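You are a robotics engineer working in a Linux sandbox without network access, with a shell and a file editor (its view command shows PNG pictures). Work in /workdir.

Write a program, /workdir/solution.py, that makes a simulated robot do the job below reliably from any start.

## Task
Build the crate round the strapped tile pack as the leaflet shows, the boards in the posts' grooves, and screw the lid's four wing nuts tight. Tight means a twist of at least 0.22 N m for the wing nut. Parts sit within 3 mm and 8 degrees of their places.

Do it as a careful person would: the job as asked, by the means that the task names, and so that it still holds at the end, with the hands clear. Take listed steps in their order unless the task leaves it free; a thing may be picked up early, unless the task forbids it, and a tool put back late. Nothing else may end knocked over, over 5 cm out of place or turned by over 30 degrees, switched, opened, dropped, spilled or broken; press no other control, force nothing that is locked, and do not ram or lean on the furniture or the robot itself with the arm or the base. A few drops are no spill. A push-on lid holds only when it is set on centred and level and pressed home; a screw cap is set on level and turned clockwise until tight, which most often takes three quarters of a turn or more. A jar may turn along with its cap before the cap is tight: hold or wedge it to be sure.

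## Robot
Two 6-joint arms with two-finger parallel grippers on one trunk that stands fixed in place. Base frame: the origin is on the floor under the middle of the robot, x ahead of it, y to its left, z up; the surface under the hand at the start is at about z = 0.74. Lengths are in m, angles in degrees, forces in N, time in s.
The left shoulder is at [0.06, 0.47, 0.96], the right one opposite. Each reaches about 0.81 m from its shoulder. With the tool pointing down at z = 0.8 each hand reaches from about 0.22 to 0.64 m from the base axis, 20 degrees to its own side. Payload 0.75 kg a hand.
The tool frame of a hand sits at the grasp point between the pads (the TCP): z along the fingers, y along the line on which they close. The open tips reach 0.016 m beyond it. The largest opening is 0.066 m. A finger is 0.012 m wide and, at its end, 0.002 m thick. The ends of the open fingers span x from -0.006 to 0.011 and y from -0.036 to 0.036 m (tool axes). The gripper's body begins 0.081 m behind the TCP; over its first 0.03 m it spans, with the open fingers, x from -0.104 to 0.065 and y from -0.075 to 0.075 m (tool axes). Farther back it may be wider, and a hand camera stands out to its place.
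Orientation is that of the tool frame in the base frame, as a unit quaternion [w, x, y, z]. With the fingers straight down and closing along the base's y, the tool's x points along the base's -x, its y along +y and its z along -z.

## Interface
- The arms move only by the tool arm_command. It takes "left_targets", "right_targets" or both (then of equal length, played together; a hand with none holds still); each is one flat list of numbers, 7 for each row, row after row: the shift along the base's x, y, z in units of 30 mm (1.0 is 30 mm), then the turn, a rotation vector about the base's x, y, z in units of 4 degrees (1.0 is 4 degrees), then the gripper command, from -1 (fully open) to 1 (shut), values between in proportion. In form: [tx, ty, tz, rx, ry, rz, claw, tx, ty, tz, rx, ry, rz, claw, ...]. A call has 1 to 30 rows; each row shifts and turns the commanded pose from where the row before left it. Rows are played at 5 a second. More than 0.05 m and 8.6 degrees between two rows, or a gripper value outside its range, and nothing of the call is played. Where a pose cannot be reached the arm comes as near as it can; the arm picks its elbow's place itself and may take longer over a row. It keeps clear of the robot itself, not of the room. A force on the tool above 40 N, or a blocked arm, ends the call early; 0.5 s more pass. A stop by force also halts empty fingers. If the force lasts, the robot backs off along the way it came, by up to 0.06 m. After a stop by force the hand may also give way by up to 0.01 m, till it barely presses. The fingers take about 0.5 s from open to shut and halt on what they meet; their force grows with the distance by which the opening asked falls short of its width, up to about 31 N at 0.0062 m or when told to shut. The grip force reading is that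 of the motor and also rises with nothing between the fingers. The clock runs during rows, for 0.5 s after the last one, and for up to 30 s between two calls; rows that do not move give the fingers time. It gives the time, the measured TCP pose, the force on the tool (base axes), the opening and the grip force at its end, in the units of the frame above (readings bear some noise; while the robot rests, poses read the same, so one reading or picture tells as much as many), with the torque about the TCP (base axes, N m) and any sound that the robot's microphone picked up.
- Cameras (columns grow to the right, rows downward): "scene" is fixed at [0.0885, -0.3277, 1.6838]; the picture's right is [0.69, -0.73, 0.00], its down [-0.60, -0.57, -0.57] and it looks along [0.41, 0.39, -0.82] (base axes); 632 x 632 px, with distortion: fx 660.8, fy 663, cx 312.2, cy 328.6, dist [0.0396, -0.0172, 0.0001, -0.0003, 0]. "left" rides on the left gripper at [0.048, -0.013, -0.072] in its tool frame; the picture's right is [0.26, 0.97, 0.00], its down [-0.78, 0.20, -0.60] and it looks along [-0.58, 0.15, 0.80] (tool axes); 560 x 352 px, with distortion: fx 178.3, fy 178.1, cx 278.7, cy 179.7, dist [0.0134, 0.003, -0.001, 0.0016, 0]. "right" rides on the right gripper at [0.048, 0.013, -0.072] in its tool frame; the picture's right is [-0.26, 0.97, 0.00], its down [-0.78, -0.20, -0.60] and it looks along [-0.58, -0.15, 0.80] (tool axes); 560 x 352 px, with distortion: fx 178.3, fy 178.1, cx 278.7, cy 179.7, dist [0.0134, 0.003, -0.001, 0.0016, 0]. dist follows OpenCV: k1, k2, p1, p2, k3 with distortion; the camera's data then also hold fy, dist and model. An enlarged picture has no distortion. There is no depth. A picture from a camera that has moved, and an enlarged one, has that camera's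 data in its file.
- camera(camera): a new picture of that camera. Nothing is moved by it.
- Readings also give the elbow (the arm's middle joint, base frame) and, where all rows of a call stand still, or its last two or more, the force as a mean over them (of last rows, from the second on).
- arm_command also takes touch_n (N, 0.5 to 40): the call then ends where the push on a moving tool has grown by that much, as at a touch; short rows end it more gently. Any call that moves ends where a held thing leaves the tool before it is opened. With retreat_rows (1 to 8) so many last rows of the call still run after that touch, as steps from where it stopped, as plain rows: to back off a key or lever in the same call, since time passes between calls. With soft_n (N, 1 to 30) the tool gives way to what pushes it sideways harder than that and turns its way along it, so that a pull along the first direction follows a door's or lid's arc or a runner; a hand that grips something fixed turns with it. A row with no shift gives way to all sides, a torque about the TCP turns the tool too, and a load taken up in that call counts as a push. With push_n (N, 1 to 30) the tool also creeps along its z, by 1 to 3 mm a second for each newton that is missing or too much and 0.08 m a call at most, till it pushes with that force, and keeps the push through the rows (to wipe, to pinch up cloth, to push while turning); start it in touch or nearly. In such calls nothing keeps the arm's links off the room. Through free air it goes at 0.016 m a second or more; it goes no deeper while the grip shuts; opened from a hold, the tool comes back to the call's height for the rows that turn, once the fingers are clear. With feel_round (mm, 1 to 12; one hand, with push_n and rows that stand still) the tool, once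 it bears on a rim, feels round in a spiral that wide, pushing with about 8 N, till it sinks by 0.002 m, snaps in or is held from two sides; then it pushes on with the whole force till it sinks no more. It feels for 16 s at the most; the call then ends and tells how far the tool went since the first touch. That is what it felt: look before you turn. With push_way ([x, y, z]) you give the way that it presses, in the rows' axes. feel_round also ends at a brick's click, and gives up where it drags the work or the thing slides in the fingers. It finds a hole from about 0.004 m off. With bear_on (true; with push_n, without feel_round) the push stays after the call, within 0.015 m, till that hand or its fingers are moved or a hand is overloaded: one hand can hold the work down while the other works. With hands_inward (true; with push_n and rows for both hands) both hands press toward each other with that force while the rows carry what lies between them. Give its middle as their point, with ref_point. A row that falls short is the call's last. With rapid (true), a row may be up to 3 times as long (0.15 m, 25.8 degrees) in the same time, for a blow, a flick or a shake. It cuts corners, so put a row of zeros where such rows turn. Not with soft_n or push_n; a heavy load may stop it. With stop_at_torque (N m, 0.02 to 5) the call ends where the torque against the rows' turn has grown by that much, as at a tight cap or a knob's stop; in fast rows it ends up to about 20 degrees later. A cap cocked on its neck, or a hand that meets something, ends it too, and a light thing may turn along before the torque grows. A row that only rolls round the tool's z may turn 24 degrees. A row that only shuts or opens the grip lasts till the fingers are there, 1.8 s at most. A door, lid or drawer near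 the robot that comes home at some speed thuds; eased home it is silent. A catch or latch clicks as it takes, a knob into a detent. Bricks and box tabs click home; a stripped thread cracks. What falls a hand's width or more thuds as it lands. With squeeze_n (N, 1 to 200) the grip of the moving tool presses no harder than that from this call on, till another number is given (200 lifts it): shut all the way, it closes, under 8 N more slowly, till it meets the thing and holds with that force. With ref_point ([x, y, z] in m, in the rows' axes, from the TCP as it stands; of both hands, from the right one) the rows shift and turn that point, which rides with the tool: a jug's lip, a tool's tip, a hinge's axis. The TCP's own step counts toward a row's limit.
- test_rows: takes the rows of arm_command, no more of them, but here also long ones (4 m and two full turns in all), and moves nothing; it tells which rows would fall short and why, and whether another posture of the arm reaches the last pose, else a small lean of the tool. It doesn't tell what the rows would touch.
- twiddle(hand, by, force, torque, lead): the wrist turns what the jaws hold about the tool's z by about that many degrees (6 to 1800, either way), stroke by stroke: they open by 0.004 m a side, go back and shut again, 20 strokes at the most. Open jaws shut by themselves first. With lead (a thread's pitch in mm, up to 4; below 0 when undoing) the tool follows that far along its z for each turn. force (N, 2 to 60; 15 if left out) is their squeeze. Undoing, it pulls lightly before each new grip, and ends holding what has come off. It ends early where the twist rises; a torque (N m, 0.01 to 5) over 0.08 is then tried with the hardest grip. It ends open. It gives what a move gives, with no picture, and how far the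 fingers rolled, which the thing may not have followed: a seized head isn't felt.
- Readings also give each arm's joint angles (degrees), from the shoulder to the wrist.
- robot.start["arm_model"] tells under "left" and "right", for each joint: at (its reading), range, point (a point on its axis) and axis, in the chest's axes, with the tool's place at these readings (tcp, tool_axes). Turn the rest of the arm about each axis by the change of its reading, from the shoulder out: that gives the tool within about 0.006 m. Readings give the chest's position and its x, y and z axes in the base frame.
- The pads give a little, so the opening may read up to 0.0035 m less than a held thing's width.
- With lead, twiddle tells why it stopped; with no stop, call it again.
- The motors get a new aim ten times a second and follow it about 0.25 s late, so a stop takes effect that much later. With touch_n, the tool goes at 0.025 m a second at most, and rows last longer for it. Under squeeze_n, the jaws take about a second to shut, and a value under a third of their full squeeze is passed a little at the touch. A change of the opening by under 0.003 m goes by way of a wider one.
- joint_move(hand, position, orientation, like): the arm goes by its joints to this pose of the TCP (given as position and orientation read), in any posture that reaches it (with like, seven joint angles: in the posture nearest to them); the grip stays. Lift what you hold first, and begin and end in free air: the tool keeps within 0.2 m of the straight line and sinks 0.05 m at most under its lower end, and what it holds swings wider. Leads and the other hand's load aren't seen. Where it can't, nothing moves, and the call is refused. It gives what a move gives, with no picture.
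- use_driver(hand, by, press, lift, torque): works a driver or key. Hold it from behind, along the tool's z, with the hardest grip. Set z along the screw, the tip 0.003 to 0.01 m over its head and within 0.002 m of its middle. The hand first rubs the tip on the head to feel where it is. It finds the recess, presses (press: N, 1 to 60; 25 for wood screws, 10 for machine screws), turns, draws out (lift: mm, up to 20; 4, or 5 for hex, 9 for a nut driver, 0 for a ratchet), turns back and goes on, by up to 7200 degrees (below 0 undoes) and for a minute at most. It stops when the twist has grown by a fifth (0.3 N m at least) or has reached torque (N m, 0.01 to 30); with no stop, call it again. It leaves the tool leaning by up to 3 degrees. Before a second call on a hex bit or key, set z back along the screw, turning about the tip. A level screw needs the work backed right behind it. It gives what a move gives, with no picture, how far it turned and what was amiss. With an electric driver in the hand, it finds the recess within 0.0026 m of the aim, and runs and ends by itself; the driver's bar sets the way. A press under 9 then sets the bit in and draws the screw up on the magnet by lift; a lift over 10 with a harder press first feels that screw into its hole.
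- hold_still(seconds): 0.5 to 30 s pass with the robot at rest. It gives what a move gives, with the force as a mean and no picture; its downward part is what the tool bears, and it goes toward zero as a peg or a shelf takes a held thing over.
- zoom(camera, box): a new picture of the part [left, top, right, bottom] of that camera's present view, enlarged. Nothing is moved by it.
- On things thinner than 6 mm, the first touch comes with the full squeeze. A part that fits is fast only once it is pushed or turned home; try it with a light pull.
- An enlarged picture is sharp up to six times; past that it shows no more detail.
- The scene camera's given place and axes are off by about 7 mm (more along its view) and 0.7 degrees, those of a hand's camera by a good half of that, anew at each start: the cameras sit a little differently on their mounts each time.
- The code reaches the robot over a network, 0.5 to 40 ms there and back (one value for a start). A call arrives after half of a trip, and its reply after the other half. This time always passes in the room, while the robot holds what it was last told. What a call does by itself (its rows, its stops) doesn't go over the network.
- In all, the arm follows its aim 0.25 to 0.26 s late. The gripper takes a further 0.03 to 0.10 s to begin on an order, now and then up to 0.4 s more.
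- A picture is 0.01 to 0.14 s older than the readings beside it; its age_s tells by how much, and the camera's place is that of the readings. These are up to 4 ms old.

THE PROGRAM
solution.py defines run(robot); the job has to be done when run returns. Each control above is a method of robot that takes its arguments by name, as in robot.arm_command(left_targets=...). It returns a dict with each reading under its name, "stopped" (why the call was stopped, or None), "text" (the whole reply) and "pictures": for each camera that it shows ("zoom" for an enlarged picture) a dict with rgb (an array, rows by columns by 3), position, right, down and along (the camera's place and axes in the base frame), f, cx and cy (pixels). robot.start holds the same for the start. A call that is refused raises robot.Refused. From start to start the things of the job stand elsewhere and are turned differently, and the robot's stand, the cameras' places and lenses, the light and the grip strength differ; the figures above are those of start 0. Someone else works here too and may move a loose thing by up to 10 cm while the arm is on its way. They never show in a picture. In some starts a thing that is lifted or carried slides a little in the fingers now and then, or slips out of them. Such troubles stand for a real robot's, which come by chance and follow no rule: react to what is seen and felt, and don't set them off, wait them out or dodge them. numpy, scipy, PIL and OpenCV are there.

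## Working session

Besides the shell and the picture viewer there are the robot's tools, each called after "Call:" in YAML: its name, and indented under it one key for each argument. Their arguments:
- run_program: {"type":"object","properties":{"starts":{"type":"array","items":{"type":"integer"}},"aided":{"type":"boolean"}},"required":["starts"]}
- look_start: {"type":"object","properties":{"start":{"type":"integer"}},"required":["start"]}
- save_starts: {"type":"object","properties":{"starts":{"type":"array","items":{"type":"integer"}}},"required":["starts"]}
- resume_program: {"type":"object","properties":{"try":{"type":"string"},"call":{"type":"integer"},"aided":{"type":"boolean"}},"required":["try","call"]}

Start 0 reads:
time: 0.0
left_position: [0.4014, 0.2612, 1.0465]
left_orientation: [-0.004, 0.0, 1.0, 0.003]
left_contact_force: [0.1, 0.1, 0.2]
left_ft_torque: [-0.03, 0.0, 0.02]
left_finger_gap: 0.0659
left_grip_force: 0.0
left_joint angles: [31.4, 8.3, 0.0, 82.1, 0.0, 90.2, 31.4]
left_elbow: [0.1483, 0.4156, 1.2491]
right_position: [0.3433, -0.0824, 0.9997]
right_orientation: [-0.005, -0.002, 1.0, -0.003]
right_contact_force: [-0.5, 0.3, 0.0]
right_ft_torque: [0.01, -0.03, 0.01]
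right_finger_gap: 0.0662
right_grip_force: 0.0
right_joint angles: [53.7, 25.3, 0.0, 65.9, 0.3, 89.4, 53.4]
right_elbow: [0.1684, -0.3244, 1.2059]
chest position: [0.0002, -0.0002, 0.9599]
chest axes: [[1.0, 0.0, 0.0], [0.0, 1.0, 0.0], [0.0, 0.0, 1.0]]
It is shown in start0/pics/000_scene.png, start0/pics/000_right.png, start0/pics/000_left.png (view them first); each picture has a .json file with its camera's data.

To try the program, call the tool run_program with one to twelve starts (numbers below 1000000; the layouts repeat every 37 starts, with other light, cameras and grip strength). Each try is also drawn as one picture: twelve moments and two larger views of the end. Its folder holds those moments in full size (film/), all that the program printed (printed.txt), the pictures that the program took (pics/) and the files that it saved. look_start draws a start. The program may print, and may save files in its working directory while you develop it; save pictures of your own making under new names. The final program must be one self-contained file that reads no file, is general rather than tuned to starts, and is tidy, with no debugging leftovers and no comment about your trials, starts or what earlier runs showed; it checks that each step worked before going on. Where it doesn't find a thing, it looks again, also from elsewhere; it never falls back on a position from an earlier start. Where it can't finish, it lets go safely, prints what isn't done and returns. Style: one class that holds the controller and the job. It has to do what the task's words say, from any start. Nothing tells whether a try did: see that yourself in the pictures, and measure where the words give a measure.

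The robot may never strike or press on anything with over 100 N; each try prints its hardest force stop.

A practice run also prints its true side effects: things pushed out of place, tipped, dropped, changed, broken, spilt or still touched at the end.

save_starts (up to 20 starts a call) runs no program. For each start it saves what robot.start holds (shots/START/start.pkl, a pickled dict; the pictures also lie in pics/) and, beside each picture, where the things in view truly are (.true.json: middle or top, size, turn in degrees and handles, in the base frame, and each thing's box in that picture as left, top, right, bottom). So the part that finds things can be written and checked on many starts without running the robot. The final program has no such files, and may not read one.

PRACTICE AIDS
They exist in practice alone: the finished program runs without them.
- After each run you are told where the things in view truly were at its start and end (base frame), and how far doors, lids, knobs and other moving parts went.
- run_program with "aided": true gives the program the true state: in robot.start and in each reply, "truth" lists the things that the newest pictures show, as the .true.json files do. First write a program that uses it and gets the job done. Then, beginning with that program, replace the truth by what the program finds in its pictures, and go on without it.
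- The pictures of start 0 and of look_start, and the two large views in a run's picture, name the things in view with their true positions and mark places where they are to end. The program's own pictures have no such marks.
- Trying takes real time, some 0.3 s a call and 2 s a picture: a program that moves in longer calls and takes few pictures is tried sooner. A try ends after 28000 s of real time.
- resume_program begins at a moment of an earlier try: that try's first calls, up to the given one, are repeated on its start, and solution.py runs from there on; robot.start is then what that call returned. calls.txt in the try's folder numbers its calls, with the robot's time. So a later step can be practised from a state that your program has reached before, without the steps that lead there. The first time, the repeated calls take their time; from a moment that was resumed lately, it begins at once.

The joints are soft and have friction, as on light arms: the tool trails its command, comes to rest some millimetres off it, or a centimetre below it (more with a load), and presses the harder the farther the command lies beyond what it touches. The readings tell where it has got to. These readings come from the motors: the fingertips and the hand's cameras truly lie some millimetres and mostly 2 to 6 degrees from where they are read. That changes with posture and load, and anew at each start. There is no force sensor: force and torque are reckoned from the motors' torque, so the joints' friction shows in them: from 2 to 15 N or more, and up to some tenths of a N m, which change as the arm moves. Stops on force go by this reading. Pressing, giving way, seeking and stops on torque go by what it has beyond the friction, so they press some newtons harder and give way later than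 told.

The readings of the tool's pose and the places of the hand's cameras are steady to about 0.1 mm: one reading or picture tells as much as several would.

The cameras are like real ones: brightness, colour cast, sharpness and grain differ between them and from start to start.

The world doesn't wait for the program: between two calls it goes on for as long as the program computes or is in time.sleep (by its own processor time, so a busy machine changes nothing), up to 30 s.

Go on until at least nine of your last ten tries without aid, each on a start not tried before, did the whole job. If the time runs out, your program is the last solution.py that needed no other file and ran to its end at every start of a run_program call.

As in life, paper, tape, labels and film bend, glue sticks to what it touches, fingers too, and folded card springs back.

```bash
cd /workdir; ls -laR . | head -50; nproc; free -g; python3 -c "import sys, numpy, scipy, cv2, PIL; print(sys.version, numpy.__version__, scipy.__version__, cv2.__version__, PIL.__version__)"; pip list 2>/dev/null
```

```text
.:
total 16
drwxr-xr-x  4 agent agent 4096 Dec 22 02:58 .
drwxr-xr-x 22 root  root  4096 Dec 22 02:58 ..
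drwxr-xr-x  2 agent agent 4096 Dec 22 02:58 pics
drwxr-xr-x  3 agent agent 4096 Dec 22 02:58 start0

./pics:
total 8
drwxr-xr-x 2 agent agent 4096 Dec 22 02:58 .
drwxr-xr-x 4 agent agent 4096 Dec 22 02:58 ..

./start0:
total 12
drwxr-xr-x 3 agent agent 4096 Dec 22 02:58 .
drwxr-xr-x 4 agent agent 4096 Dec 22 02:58 ..
drwxr-xr-x 2 agent agent 4096 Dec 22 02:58 pics

./start0/pics:
total 1132
drwxr-xr-x 2 agent agent   4096 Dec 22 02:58 .
drwxr-xr-x 3 agent agent   4096 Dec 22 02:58 ..
-rw-r--r-- 1 agent agent    272 Jan  1  1970 000_left.json
-rw-r--r-- 1 agent agent 286482 Jan  1  1970 000_left.png
-rw-r--r-- 1 agent agent    277 Jan  1  1970 000_right.json
-rw-r--r-- 1 agent agent 272867 Jan  1  1970 000_right.png
-rw-r--r-- 1 agent agent    277 Jan  1  1970 000_scene.json
-rw-r--r-- 1 agent agent 576378 Jan  1  1970 000_scene.png
2
               total        used        free      shared  buff/cache   available
Mem:               3           0           3           0           0           3
Swap:              0           0           0
3.13.15 (main, Aug  5 2026, 12:25:43) [GCC 15.3.0] 2.3.5 1.16.1 4.12.0 12.3.0
```

View /workdir/start0/pics/000_scene.png

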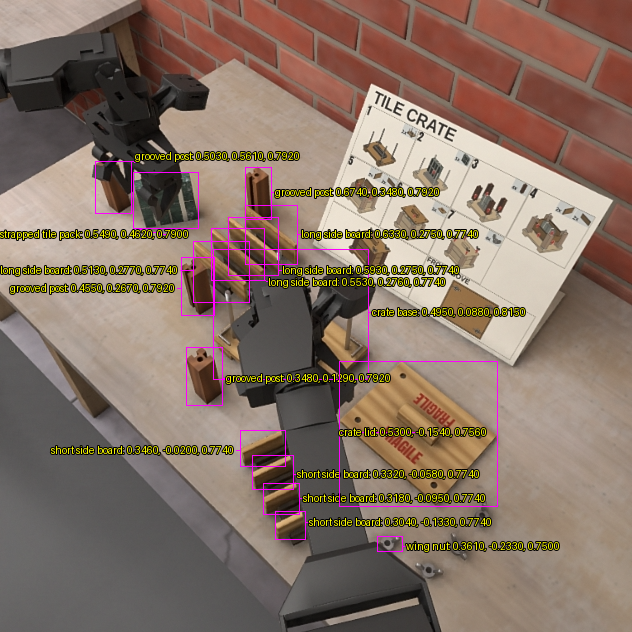

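View /workdir/start0/pics/000_right.png

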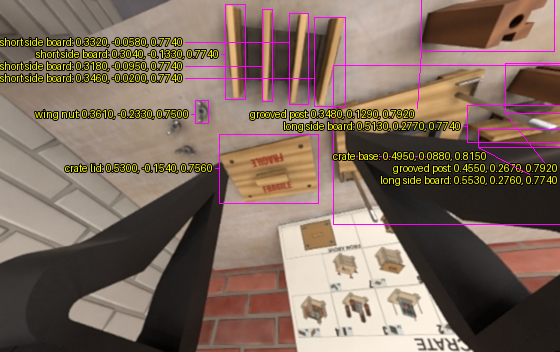

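View /workdir/start0/pics/000_left.png

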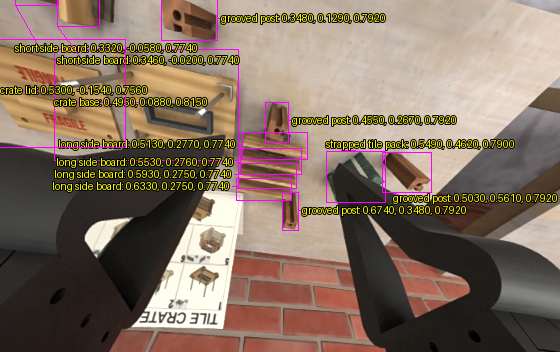

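Call:
save_starts:
  starts: [0,1,2,3,4,5,6,7,8,9,10,11,12,13,14,15,16,17,18,19]

```text
shots/0: start.pkl, pics/000_scene.true.json, pics/000_right.true.json, pics/000_left.true.json
shots/1: start.pkl, pics/000_scene.true.json, pics/000_right.true.json, pics/000_left.true.json
shots/2: start.pkl, pics/000_scene.true.json, pics/000_right.true.json, pics/000_left.true.json
shots/3: start.pkl, pics/000_scene.true.json, pics/000_right.true.json, pics/000_left.true.json
shots/4: start.pkl, pics/000_scene.true.json, pics/000_right.true.json, pics/000_left.true.json
shots/5: start.pkl, pics/000_scene.true.json, pics/000_right.true.json, pics/000_left.true.json
shots/6: start.pkl, pics/000_scene.true.json, pics/000_right.true.json, pics/000_left.true.json
shots/7: start.pkl, pics/000_scene.true.json, pics/000_right.true.json, pics/000_left.true.json
shots/8: start.pkl, pics/000_scene.true.json, pics/000_right.true.json, pics/000_left.true.json
shots/9: start.pkl, pics/000_scene.true.json, pics/000_right.true.json, pics/000_left.true.json
shots/10: start.pkl, pics/000_scene.true.json, pics/000_right.true.json, pics/000_left.true.json
shots/11: start.pkl, pics/000_scene.true.json, pics/000_right.true.json, pics/000_left.true.json
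shots/12: start.pkl, pics/000_scene.true.json, pics/000_right.true.json, pics/000_left.true.json
shots/13: start.pkl, pics/000_scene.true.json, pics/000_right.true.json, pics/000_left.true.json
shots/14: start.pkl, pics/000_scene.true.json, pics/000_right.true.json, pics/000_left.true.json
shots/15: start.pkl, pics/000_scene.true.json, pics/000_right.true.json, pics/000_left.true.json
shots/16: start.pkl, pics/000_scene.true.json, pics/000_right.true.json, pics/000_left.true.json
shots/17: start.pkl, pics/000_scene.true.json, pics/000_right.true.json, pics/000_left.true.json
shots/18: start.pkl, pics/000_scene.true.json, pics/000_right.true.json, pics/000_left.true.json
shots/19: start.pkl, pics/000_scene.true.json, pics/000_right.true.json, pics/000_left.true.json
```

```bash
cd /workdir; cat start0/pics/*.json; ls -R shots | head -40
```

```text
{"position": [0.3527, 0.2485, 1.1196], "right": [-0.2545, 0.9671, 0.009], "down": [0.7809, 0.1999, 0.5919], "along": [0.5706, 0.1577, -0.806], "f": 178.3, "cx": 278.7, "cy": 179.7, "fy": 178.1, "dist": [0.0134, 0.003, -0.001, 0.0016, 0], "model": "radial", "age_s": 0.034}{"position": [0.2955, -0.0701, 1.0725], "right": [0.2528, 0.9675, -0.0064], "down": [0.7816, -0.2003, 0.5907], "along": [0.5702, -0.1544, -0.8069], "f": 178.3, "cx": 278.7, "cy": 179.7, "fy": 178.1, "dist": [0.0134, 0.003, -0.001, 0.0016, 0], "model": "radial", "age_s": 0.035}{"position": [0.0885, -0.3277, 1.6838], "right": [0.6872, -0.7265, 0.0], "down": [-0.598, -0.5657, -0.5678], "along": [0.4125, 0.3902, -0.8232], "f": 660.8, "cx": 312.2, "cy": 328.6, "fy": 663.0, "dist": [0.0396, -0.0172, 0.0001, -0.0003, 0], "model": "radial", "age_s": 0.031}shots:
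0
1
10
11
12
13
14
15
16
17
18
19
2
3
4
5
6
7
8
9

shots/0:
pics
start.pkl

shots/0/pics:
000_left.json
000_left.png
000_left.true.json
000_right.json
000_right.png
000_right.true.json
000_scene.json
000_scene.png
000_scene.true.json

shots/1:
pics
start.pkl
```

Call:
save_starts:
  starts: [20,21,22,23,24,25,26,27,28,29,30,31,32,33,34,35,36]

```text
shots/20: start.pkl, pics/000_scene.true.json, pics/000_right.true.json, pics/000_left.true.json
shots/21: start.pkl, pics/000_scene.true.json, pics/000_right.true.json, pics/000_left.true.json
shots/22: start.pkl, pics/000_scene.true.json, pics/000_right.true.json, pics/000_left.true.json
shots/23: start.pkl, pics/000_scene.true.json, pics/000_right.true.json, pics/000_left.true.json
shots/24: start.pkl, pics/000_scene.true.json, pics/000_right.true.json, pics/000_left.true.json
shots/25: start.pkl, pics/000_scene.true.json, pics/000_right.true.json, pics/000_left.true.json
shots/26: start.pkl, pics/000_scene.true.json, pics/000_right.true.json, pics/000_left.true.json
shots/27: start.pkl, pics/000_scene.true.json, pics/000_right.true.json, pics/000_left.true.json
shots/28: start.pkl, pics/000_scene.true.json, pics/000_right.true.json, pics/000_left.true.json
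shots/29: start.pkl, pics/000_scene.true.json, pics/000_right.true.json, pics/000_left.true.json
shots/30: start.pkl, pics/000_scene.true.json, pics/000_right.true.json, pics/000_left.true.json
shots/31: start.pkl, pics/000_scene.true.json, pics/000_right.true.json, pics/000_left.true.json
shots/32: start.pkl, pics/000_scene.true.json, pics/000_right.true.json, pics/000_left.true.json
shots/33: start.pkl, pics/000_scene.true.json, pics/000_right.true.json, pics/000_left.true.json
shots/34: start.pkl, pics/000_scene.true.json, pics/000_right.true.json, pics/000_left.true.json
shots/35: start.pkl, pics/000_scene.true.json, pics/000_right.true.json, pics/000_left.true.json
shots/36: start.pkl, pics/000_scene.true.json, pics/000_right.true.json, pics/000_left.true.json
```

```bash
cd /workdir; cat shots/0/pics/000_scene.true.json; echo; python3 -c "
import pickle, pprint
s=pickle.load(open('shots/0/start.pkl','rb'))
for k,v in s.items():
    if k=='pictures':
        for c,p in v.items():
            print(c,{kk:(vv if kk!='rgb' else vv.shape) for kk,vv in p.items()})
    else: print(k,':',v)
"
```

```text
{"time_s": 0.0, "things": [{"name": "crate base", "centre": [0.495, 0.088, 0.815], "size": [0.2, 0.16, 0.151], "yaw": -89.0, "tilt": 0, "foot_top_z": [0.74, 0.891], "box": [213, 249, 368, 379]}, {"name": "strapped tile pack", "centre": [0.549, 0.462, 0.79], "size": [0.099, 0.024, 0.1], "yaw": -33.0, "tilt": 0, "foot_top_z": [0.74, 0.84], "box": [133, 172, 198, 228]}, {"name": "grooved post", "centre": [0.455, 0.267, 0.792], "size": [0.03, 0.03, 0.104], "yaw": 82.0, "tilt": 0, "foot_top_z": [0.74, 0.844], "box": [181, 257, 214, 315]}, {"name": "grooved post", "centre": [0.348, 0.129, 0.792], "size": [0.03, 0.03, 0.104], "yaw": -2.0, "tilt": 0, "foot_top_z": [0.74, 0.844],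 "box": [186, 347, 222, 405]}, {"name": "grooved post", "centre": [0.674, 0.348, 0.792], "size": [0.03, 0.03, 0.104], "yaw": 88.0, "tilt": 0, "foot_top_z": [0.74, 0.844], "box": [245, 167, 271, 219]}, {"name": "grooved post", "centre": [0.503, 0.561, 0.792], "size": [0.03, 0.03, 0.104], "yaw": 1.0, "tilt": 0, "foot_top_z": [0.74, 0.844], "box": [95, 161, 131, 213]}, {"name": "long side board", "centre": [0.513, 0.277, 0.774], "size": [0.132, 0.008, 0.052], "yaw": -91.0, "tilt": 0, "foot_top_z": [0.748, 0.8], "box": [193, 241, 249, 302]}, {"name": "long side board", "centre": [0.553, 0.276, 0.774], "size": [0.132, 0.008, 0.052], "yaw": -91.0, "tilt": 0, "foot_top_z": [0.748, 0.8], "box": [211, 228, 264, 280]}, {"name": "long side board", "centre": [0.593, 0.275, 0.774], "size": [0.132, 0.008, 0.052], "yaw": -91.0, "tilt": 0, "foot_top_z": [0.748, 0.8], "box": [228, 217, 278, 275]}, {"name": "long side board", "centre": [0.633, 0.275, 0.774], "size": [0.132, 0.008, 0.052], "yaw": -91.0, "tilt": 0, "foot_top_z": [0.748, 0.8], "box": [245, 205, 297, 264]}, {"name": "short side board", "centre": [0.304, -0.133, 0.774], "size": [0.092, 0.008, 0.052], "yaw": -20.0, "tilt": 0, "foot_top_z": [0.748, 0.8], "box": [275, 511, 305, 539]}, {"name": "short side board", "centre": [0.318, -0.095, 0.774], "size": [0.092, 0.008, 0.052], "yaw": -20.0, "tilt": 0, "foot_top_z": [0.748, 0.8], "box": [263, 483, 299, 514]}, {"name": "short side board", "centre": [0.332, -0.058, 0.774], "size": [0.092, 0.008, 0.052], "yaw": -20.0, "tilt": 0, "foot_top_z": [0.748, 0.8], "box": [252, 455, 293, 489]}, {"name": "short side board", "centre": [0.346, -0.02, 0.774], "size": [0.092, 0.008, 0.052], "yaw": -20.0, "tilt": 0, "foot_top_z": [0.748, 0.8], "box": [240, 430, 285, 466]}, {"name": "crate lid", "centre":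 [0.53, -0.154, 0.756], "size": [0.19, 0.15, 0.032], "yaw": 89.0, "tilt": 0, "foot_top_z": [0.74, 0.772], "box": [339, 361, 497, 506]}, {"name": "wing nut", "centre": [0.361, -0.233, 0.75], "size": [0.038, 0.018, 0.02], "yaw": -31.0, "tilt": 0, "foot_top_z": [0.74, 0.76], "box": [377, 536, 402, 551]}]}
stopped : None
text : time: 0.0
left_position: [0.4014, 0.2612, 1.0465]
left_orientation: [-0.004, 0.0, 1.0, 0.003]
left_contact_force: [0.1, 0.1, 0.2]
left_ft_torque: [-0.03, 0.0, 0.02]
left_finger_gap: 0.0659
left_grip_force: 0.0
left_joint angles: [31.4, 8.3, 0.0, 82.1, 0.0, 90.2, 31.4]
left_elbow: [0.1483, 0.4156, 1.2491]
right_position: [0.3433, -0.0824, 0.9997]
right_orientation: [-0.005, -0.002, 1.0, -0.003]
right_contact_force: [-0.5, 0.3, 0.0]
right_ft_torque: [0.01, -0.03, 0.01]
right_finger_gap: 0.0662
right_grip_force: 0.0
right_joint angles: [53.7, 25.3, 0.0, 65.9, 0.3, 89.4, 53.4]
right_elbow: [0.1684, -0.3244, 1.2059]
chest position: [0.0002, -0.0002, 0.9599]
chest axes: [[1.0, 0.0, 0.0], [0.0, 1.0, 0.0], [0.0, 0.0, 1.0]]
time : 0.0
left_position : [0.4014, 0.2612, 1.0465]
left_orientation : [-0.004, 0.0, 1.0, 0.003]
left_contact_force : [0.1, 0.1, 0.2]
left_ft_torque : [-0.03, 0.0, 0.02]
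left_finger_gap : 0.0659
left_grip_force : 0.0
left_joint angles : [31.4, 8.3, 0.0, 82.1, 0.0, 90.2, 31.4]
left_elbow : [0.1483, 0.4156, 1.2491]
right_position : [0.3433, -0.0824, 0.9997]
right_orientation : [-0.005, -0.002, 1.0, -0.003]
right_contact_force : [-0.5, 0.3, 0.0]
right_ft_torque : [0.01, -0.03, 0.01]
right_finger_gap : 0.0662
right_grip_force : 0.0
right_joint angles : [53.7, 25.3, 0.0, 65.9, 0.3, 89.4, 53.4]
right_elbow : [0.1684, -0.3244, 1.2059]
chest position : [0.0002, -0.0002, 0.9599]
chest axes : [[1.0, 0.0, 0.0], [0.0, 1.0, 0.0], [0.0, 0.0, 1.0]]
scene {'position': array([ 0.0885, -0.3277,  1.6838]), 'right': array([ 0.6872, -0.7265,  0.    ]), 'down': array([-0.598 , -0.5657, -0.5678]), 'along': array([ 0.4125,  0.3902, -0.8232]), 'f': 660.8, 'cx': 312.2, 'cy': 328.6, 'fy': 663.0, 'dist': array([ 0.0396, -0.0172,  0.0001, -0.0003,  0.    ]), 'model': 'radial', 'age_s': 0.031, 'rgb': (632, 632, 3)}
right {'position': array([ 0.2955, -0.0701,  1.0725]), 'right': array([ 0.2528,  0.9675, -0.0064]), 'down': array([ 0.7816, -0.2003,  0.5907]), 'along': array([ 0.5702, -0.1544, -0.8069]), 'f': 178.3, 'cx': 278.7, 'cy': 179.7, 'fy': 178.1, 'dist': array([ 0.0134,  0.003 , -0.001 ,  0.0016,  0.    ]), 'model': 'radial', 'age_s': 0.035, 'rgb': (352, 560, 3)}
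left {'position': array([0.3527, 0.2485, 1.1196]), 'right': array([-0.2545,  0.9671,  0.009 ]), 'down': array([0.7809, 0.1999, 0.5919]), 'along': array([ 0.5706,  0.1577, -0.806 ]), 'f': 178.3, 'cx': 278.7, 'cy': 179.7, 'fy': 178.1, 'dist': array([ 0.0134,  0.003 , -0.001 ,  0.0016,  0.    ]), 'model': 'radial', 'age_s': 0.034, 'rgb': (352, 560, 3)}
arm_model : {'left': {'at': [31.45, 8.32, 0.0, 82.1, -0.01, 90.22, 31.35], 'range': [[-175.0, 175.0], [-104.0, 70.0], [0.0, 0.0], [2.0, 178.0], [-175.0, 175.0], [-105.0, 126.0], [-175.0, 175.0]], 'point': [[0.06, 0.47, -0.048], [0.06, 0.47, 0.0], [0.06, 0.47, 0.0], [0.1473, 0.4166, 0.2882], [0.3179, 0.3123, 0.2867], [0.4033, 0.2601, 0.286], [0.4023, 0.2607, 0.1813]], 'axis': [[0.0, 0.0, -1.0], [0.5217, 0.8531, 0.0], [0.0, 0.0, 0.0], [0.5217, 0.8531, 0.0], [-0.8531, 0.5217, 0.0074], [0.5217, 0.8531, 0.0003], [0.0095, -0.0061, 0.9999]], 'slides': [False, False, False, False, False, False, False], 'tcp': [0.4014, 0.2613, 0.0863], 'tool_axes': [[-1.0, 0.0008, 0.0087], [0.0009, 1.0, 0.0061], [-0.0087, 0.0061, -0.9999]]}, 'right': {'at': [53.7, 25.32, 0.0, 65.87, 0.29, 89.42, 53.42], 'range': [[-175.0, 175.0], [-104.0, 70.0], [0.0, 0.0], [2.0, 178.0], [-175.0, 175.0], [-105.0, 126.0], [-175.0, 175.0]], 'point': [[0.06, -0.47, -0.0481], [0.06, -0.47, 0.0], [0.06, -0.47, 0.0], [0.1678, -0.3232, 0.2457], [0.2862, -0.1621, 0.2415], [0.3454, -0.0815, 0.2395], [0.3443, -0.0821, 0.1347]], 'axis': [[0.0, 0.0, 1.0], [-0.8059, 0.592, 0.0], [0.0, 0.0, 0.0], [-0.8059, 0.592, 0.0], [0.5919, 0.8057, -0.0208], [-0.8058, 0.5921, 0.005], [-0.0104, -0.0057, -0.9999]], 'slides': [False, False, False, False, False, False, False], 'tcp': [0.3434, -0.0826, 0.0397], 'tool_axes': [[-0.9999, -0.004, 0.0096], [-0.004, 1.0, -0.0057], [-0.0096, -0.0057, -0.9999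]]}}
```

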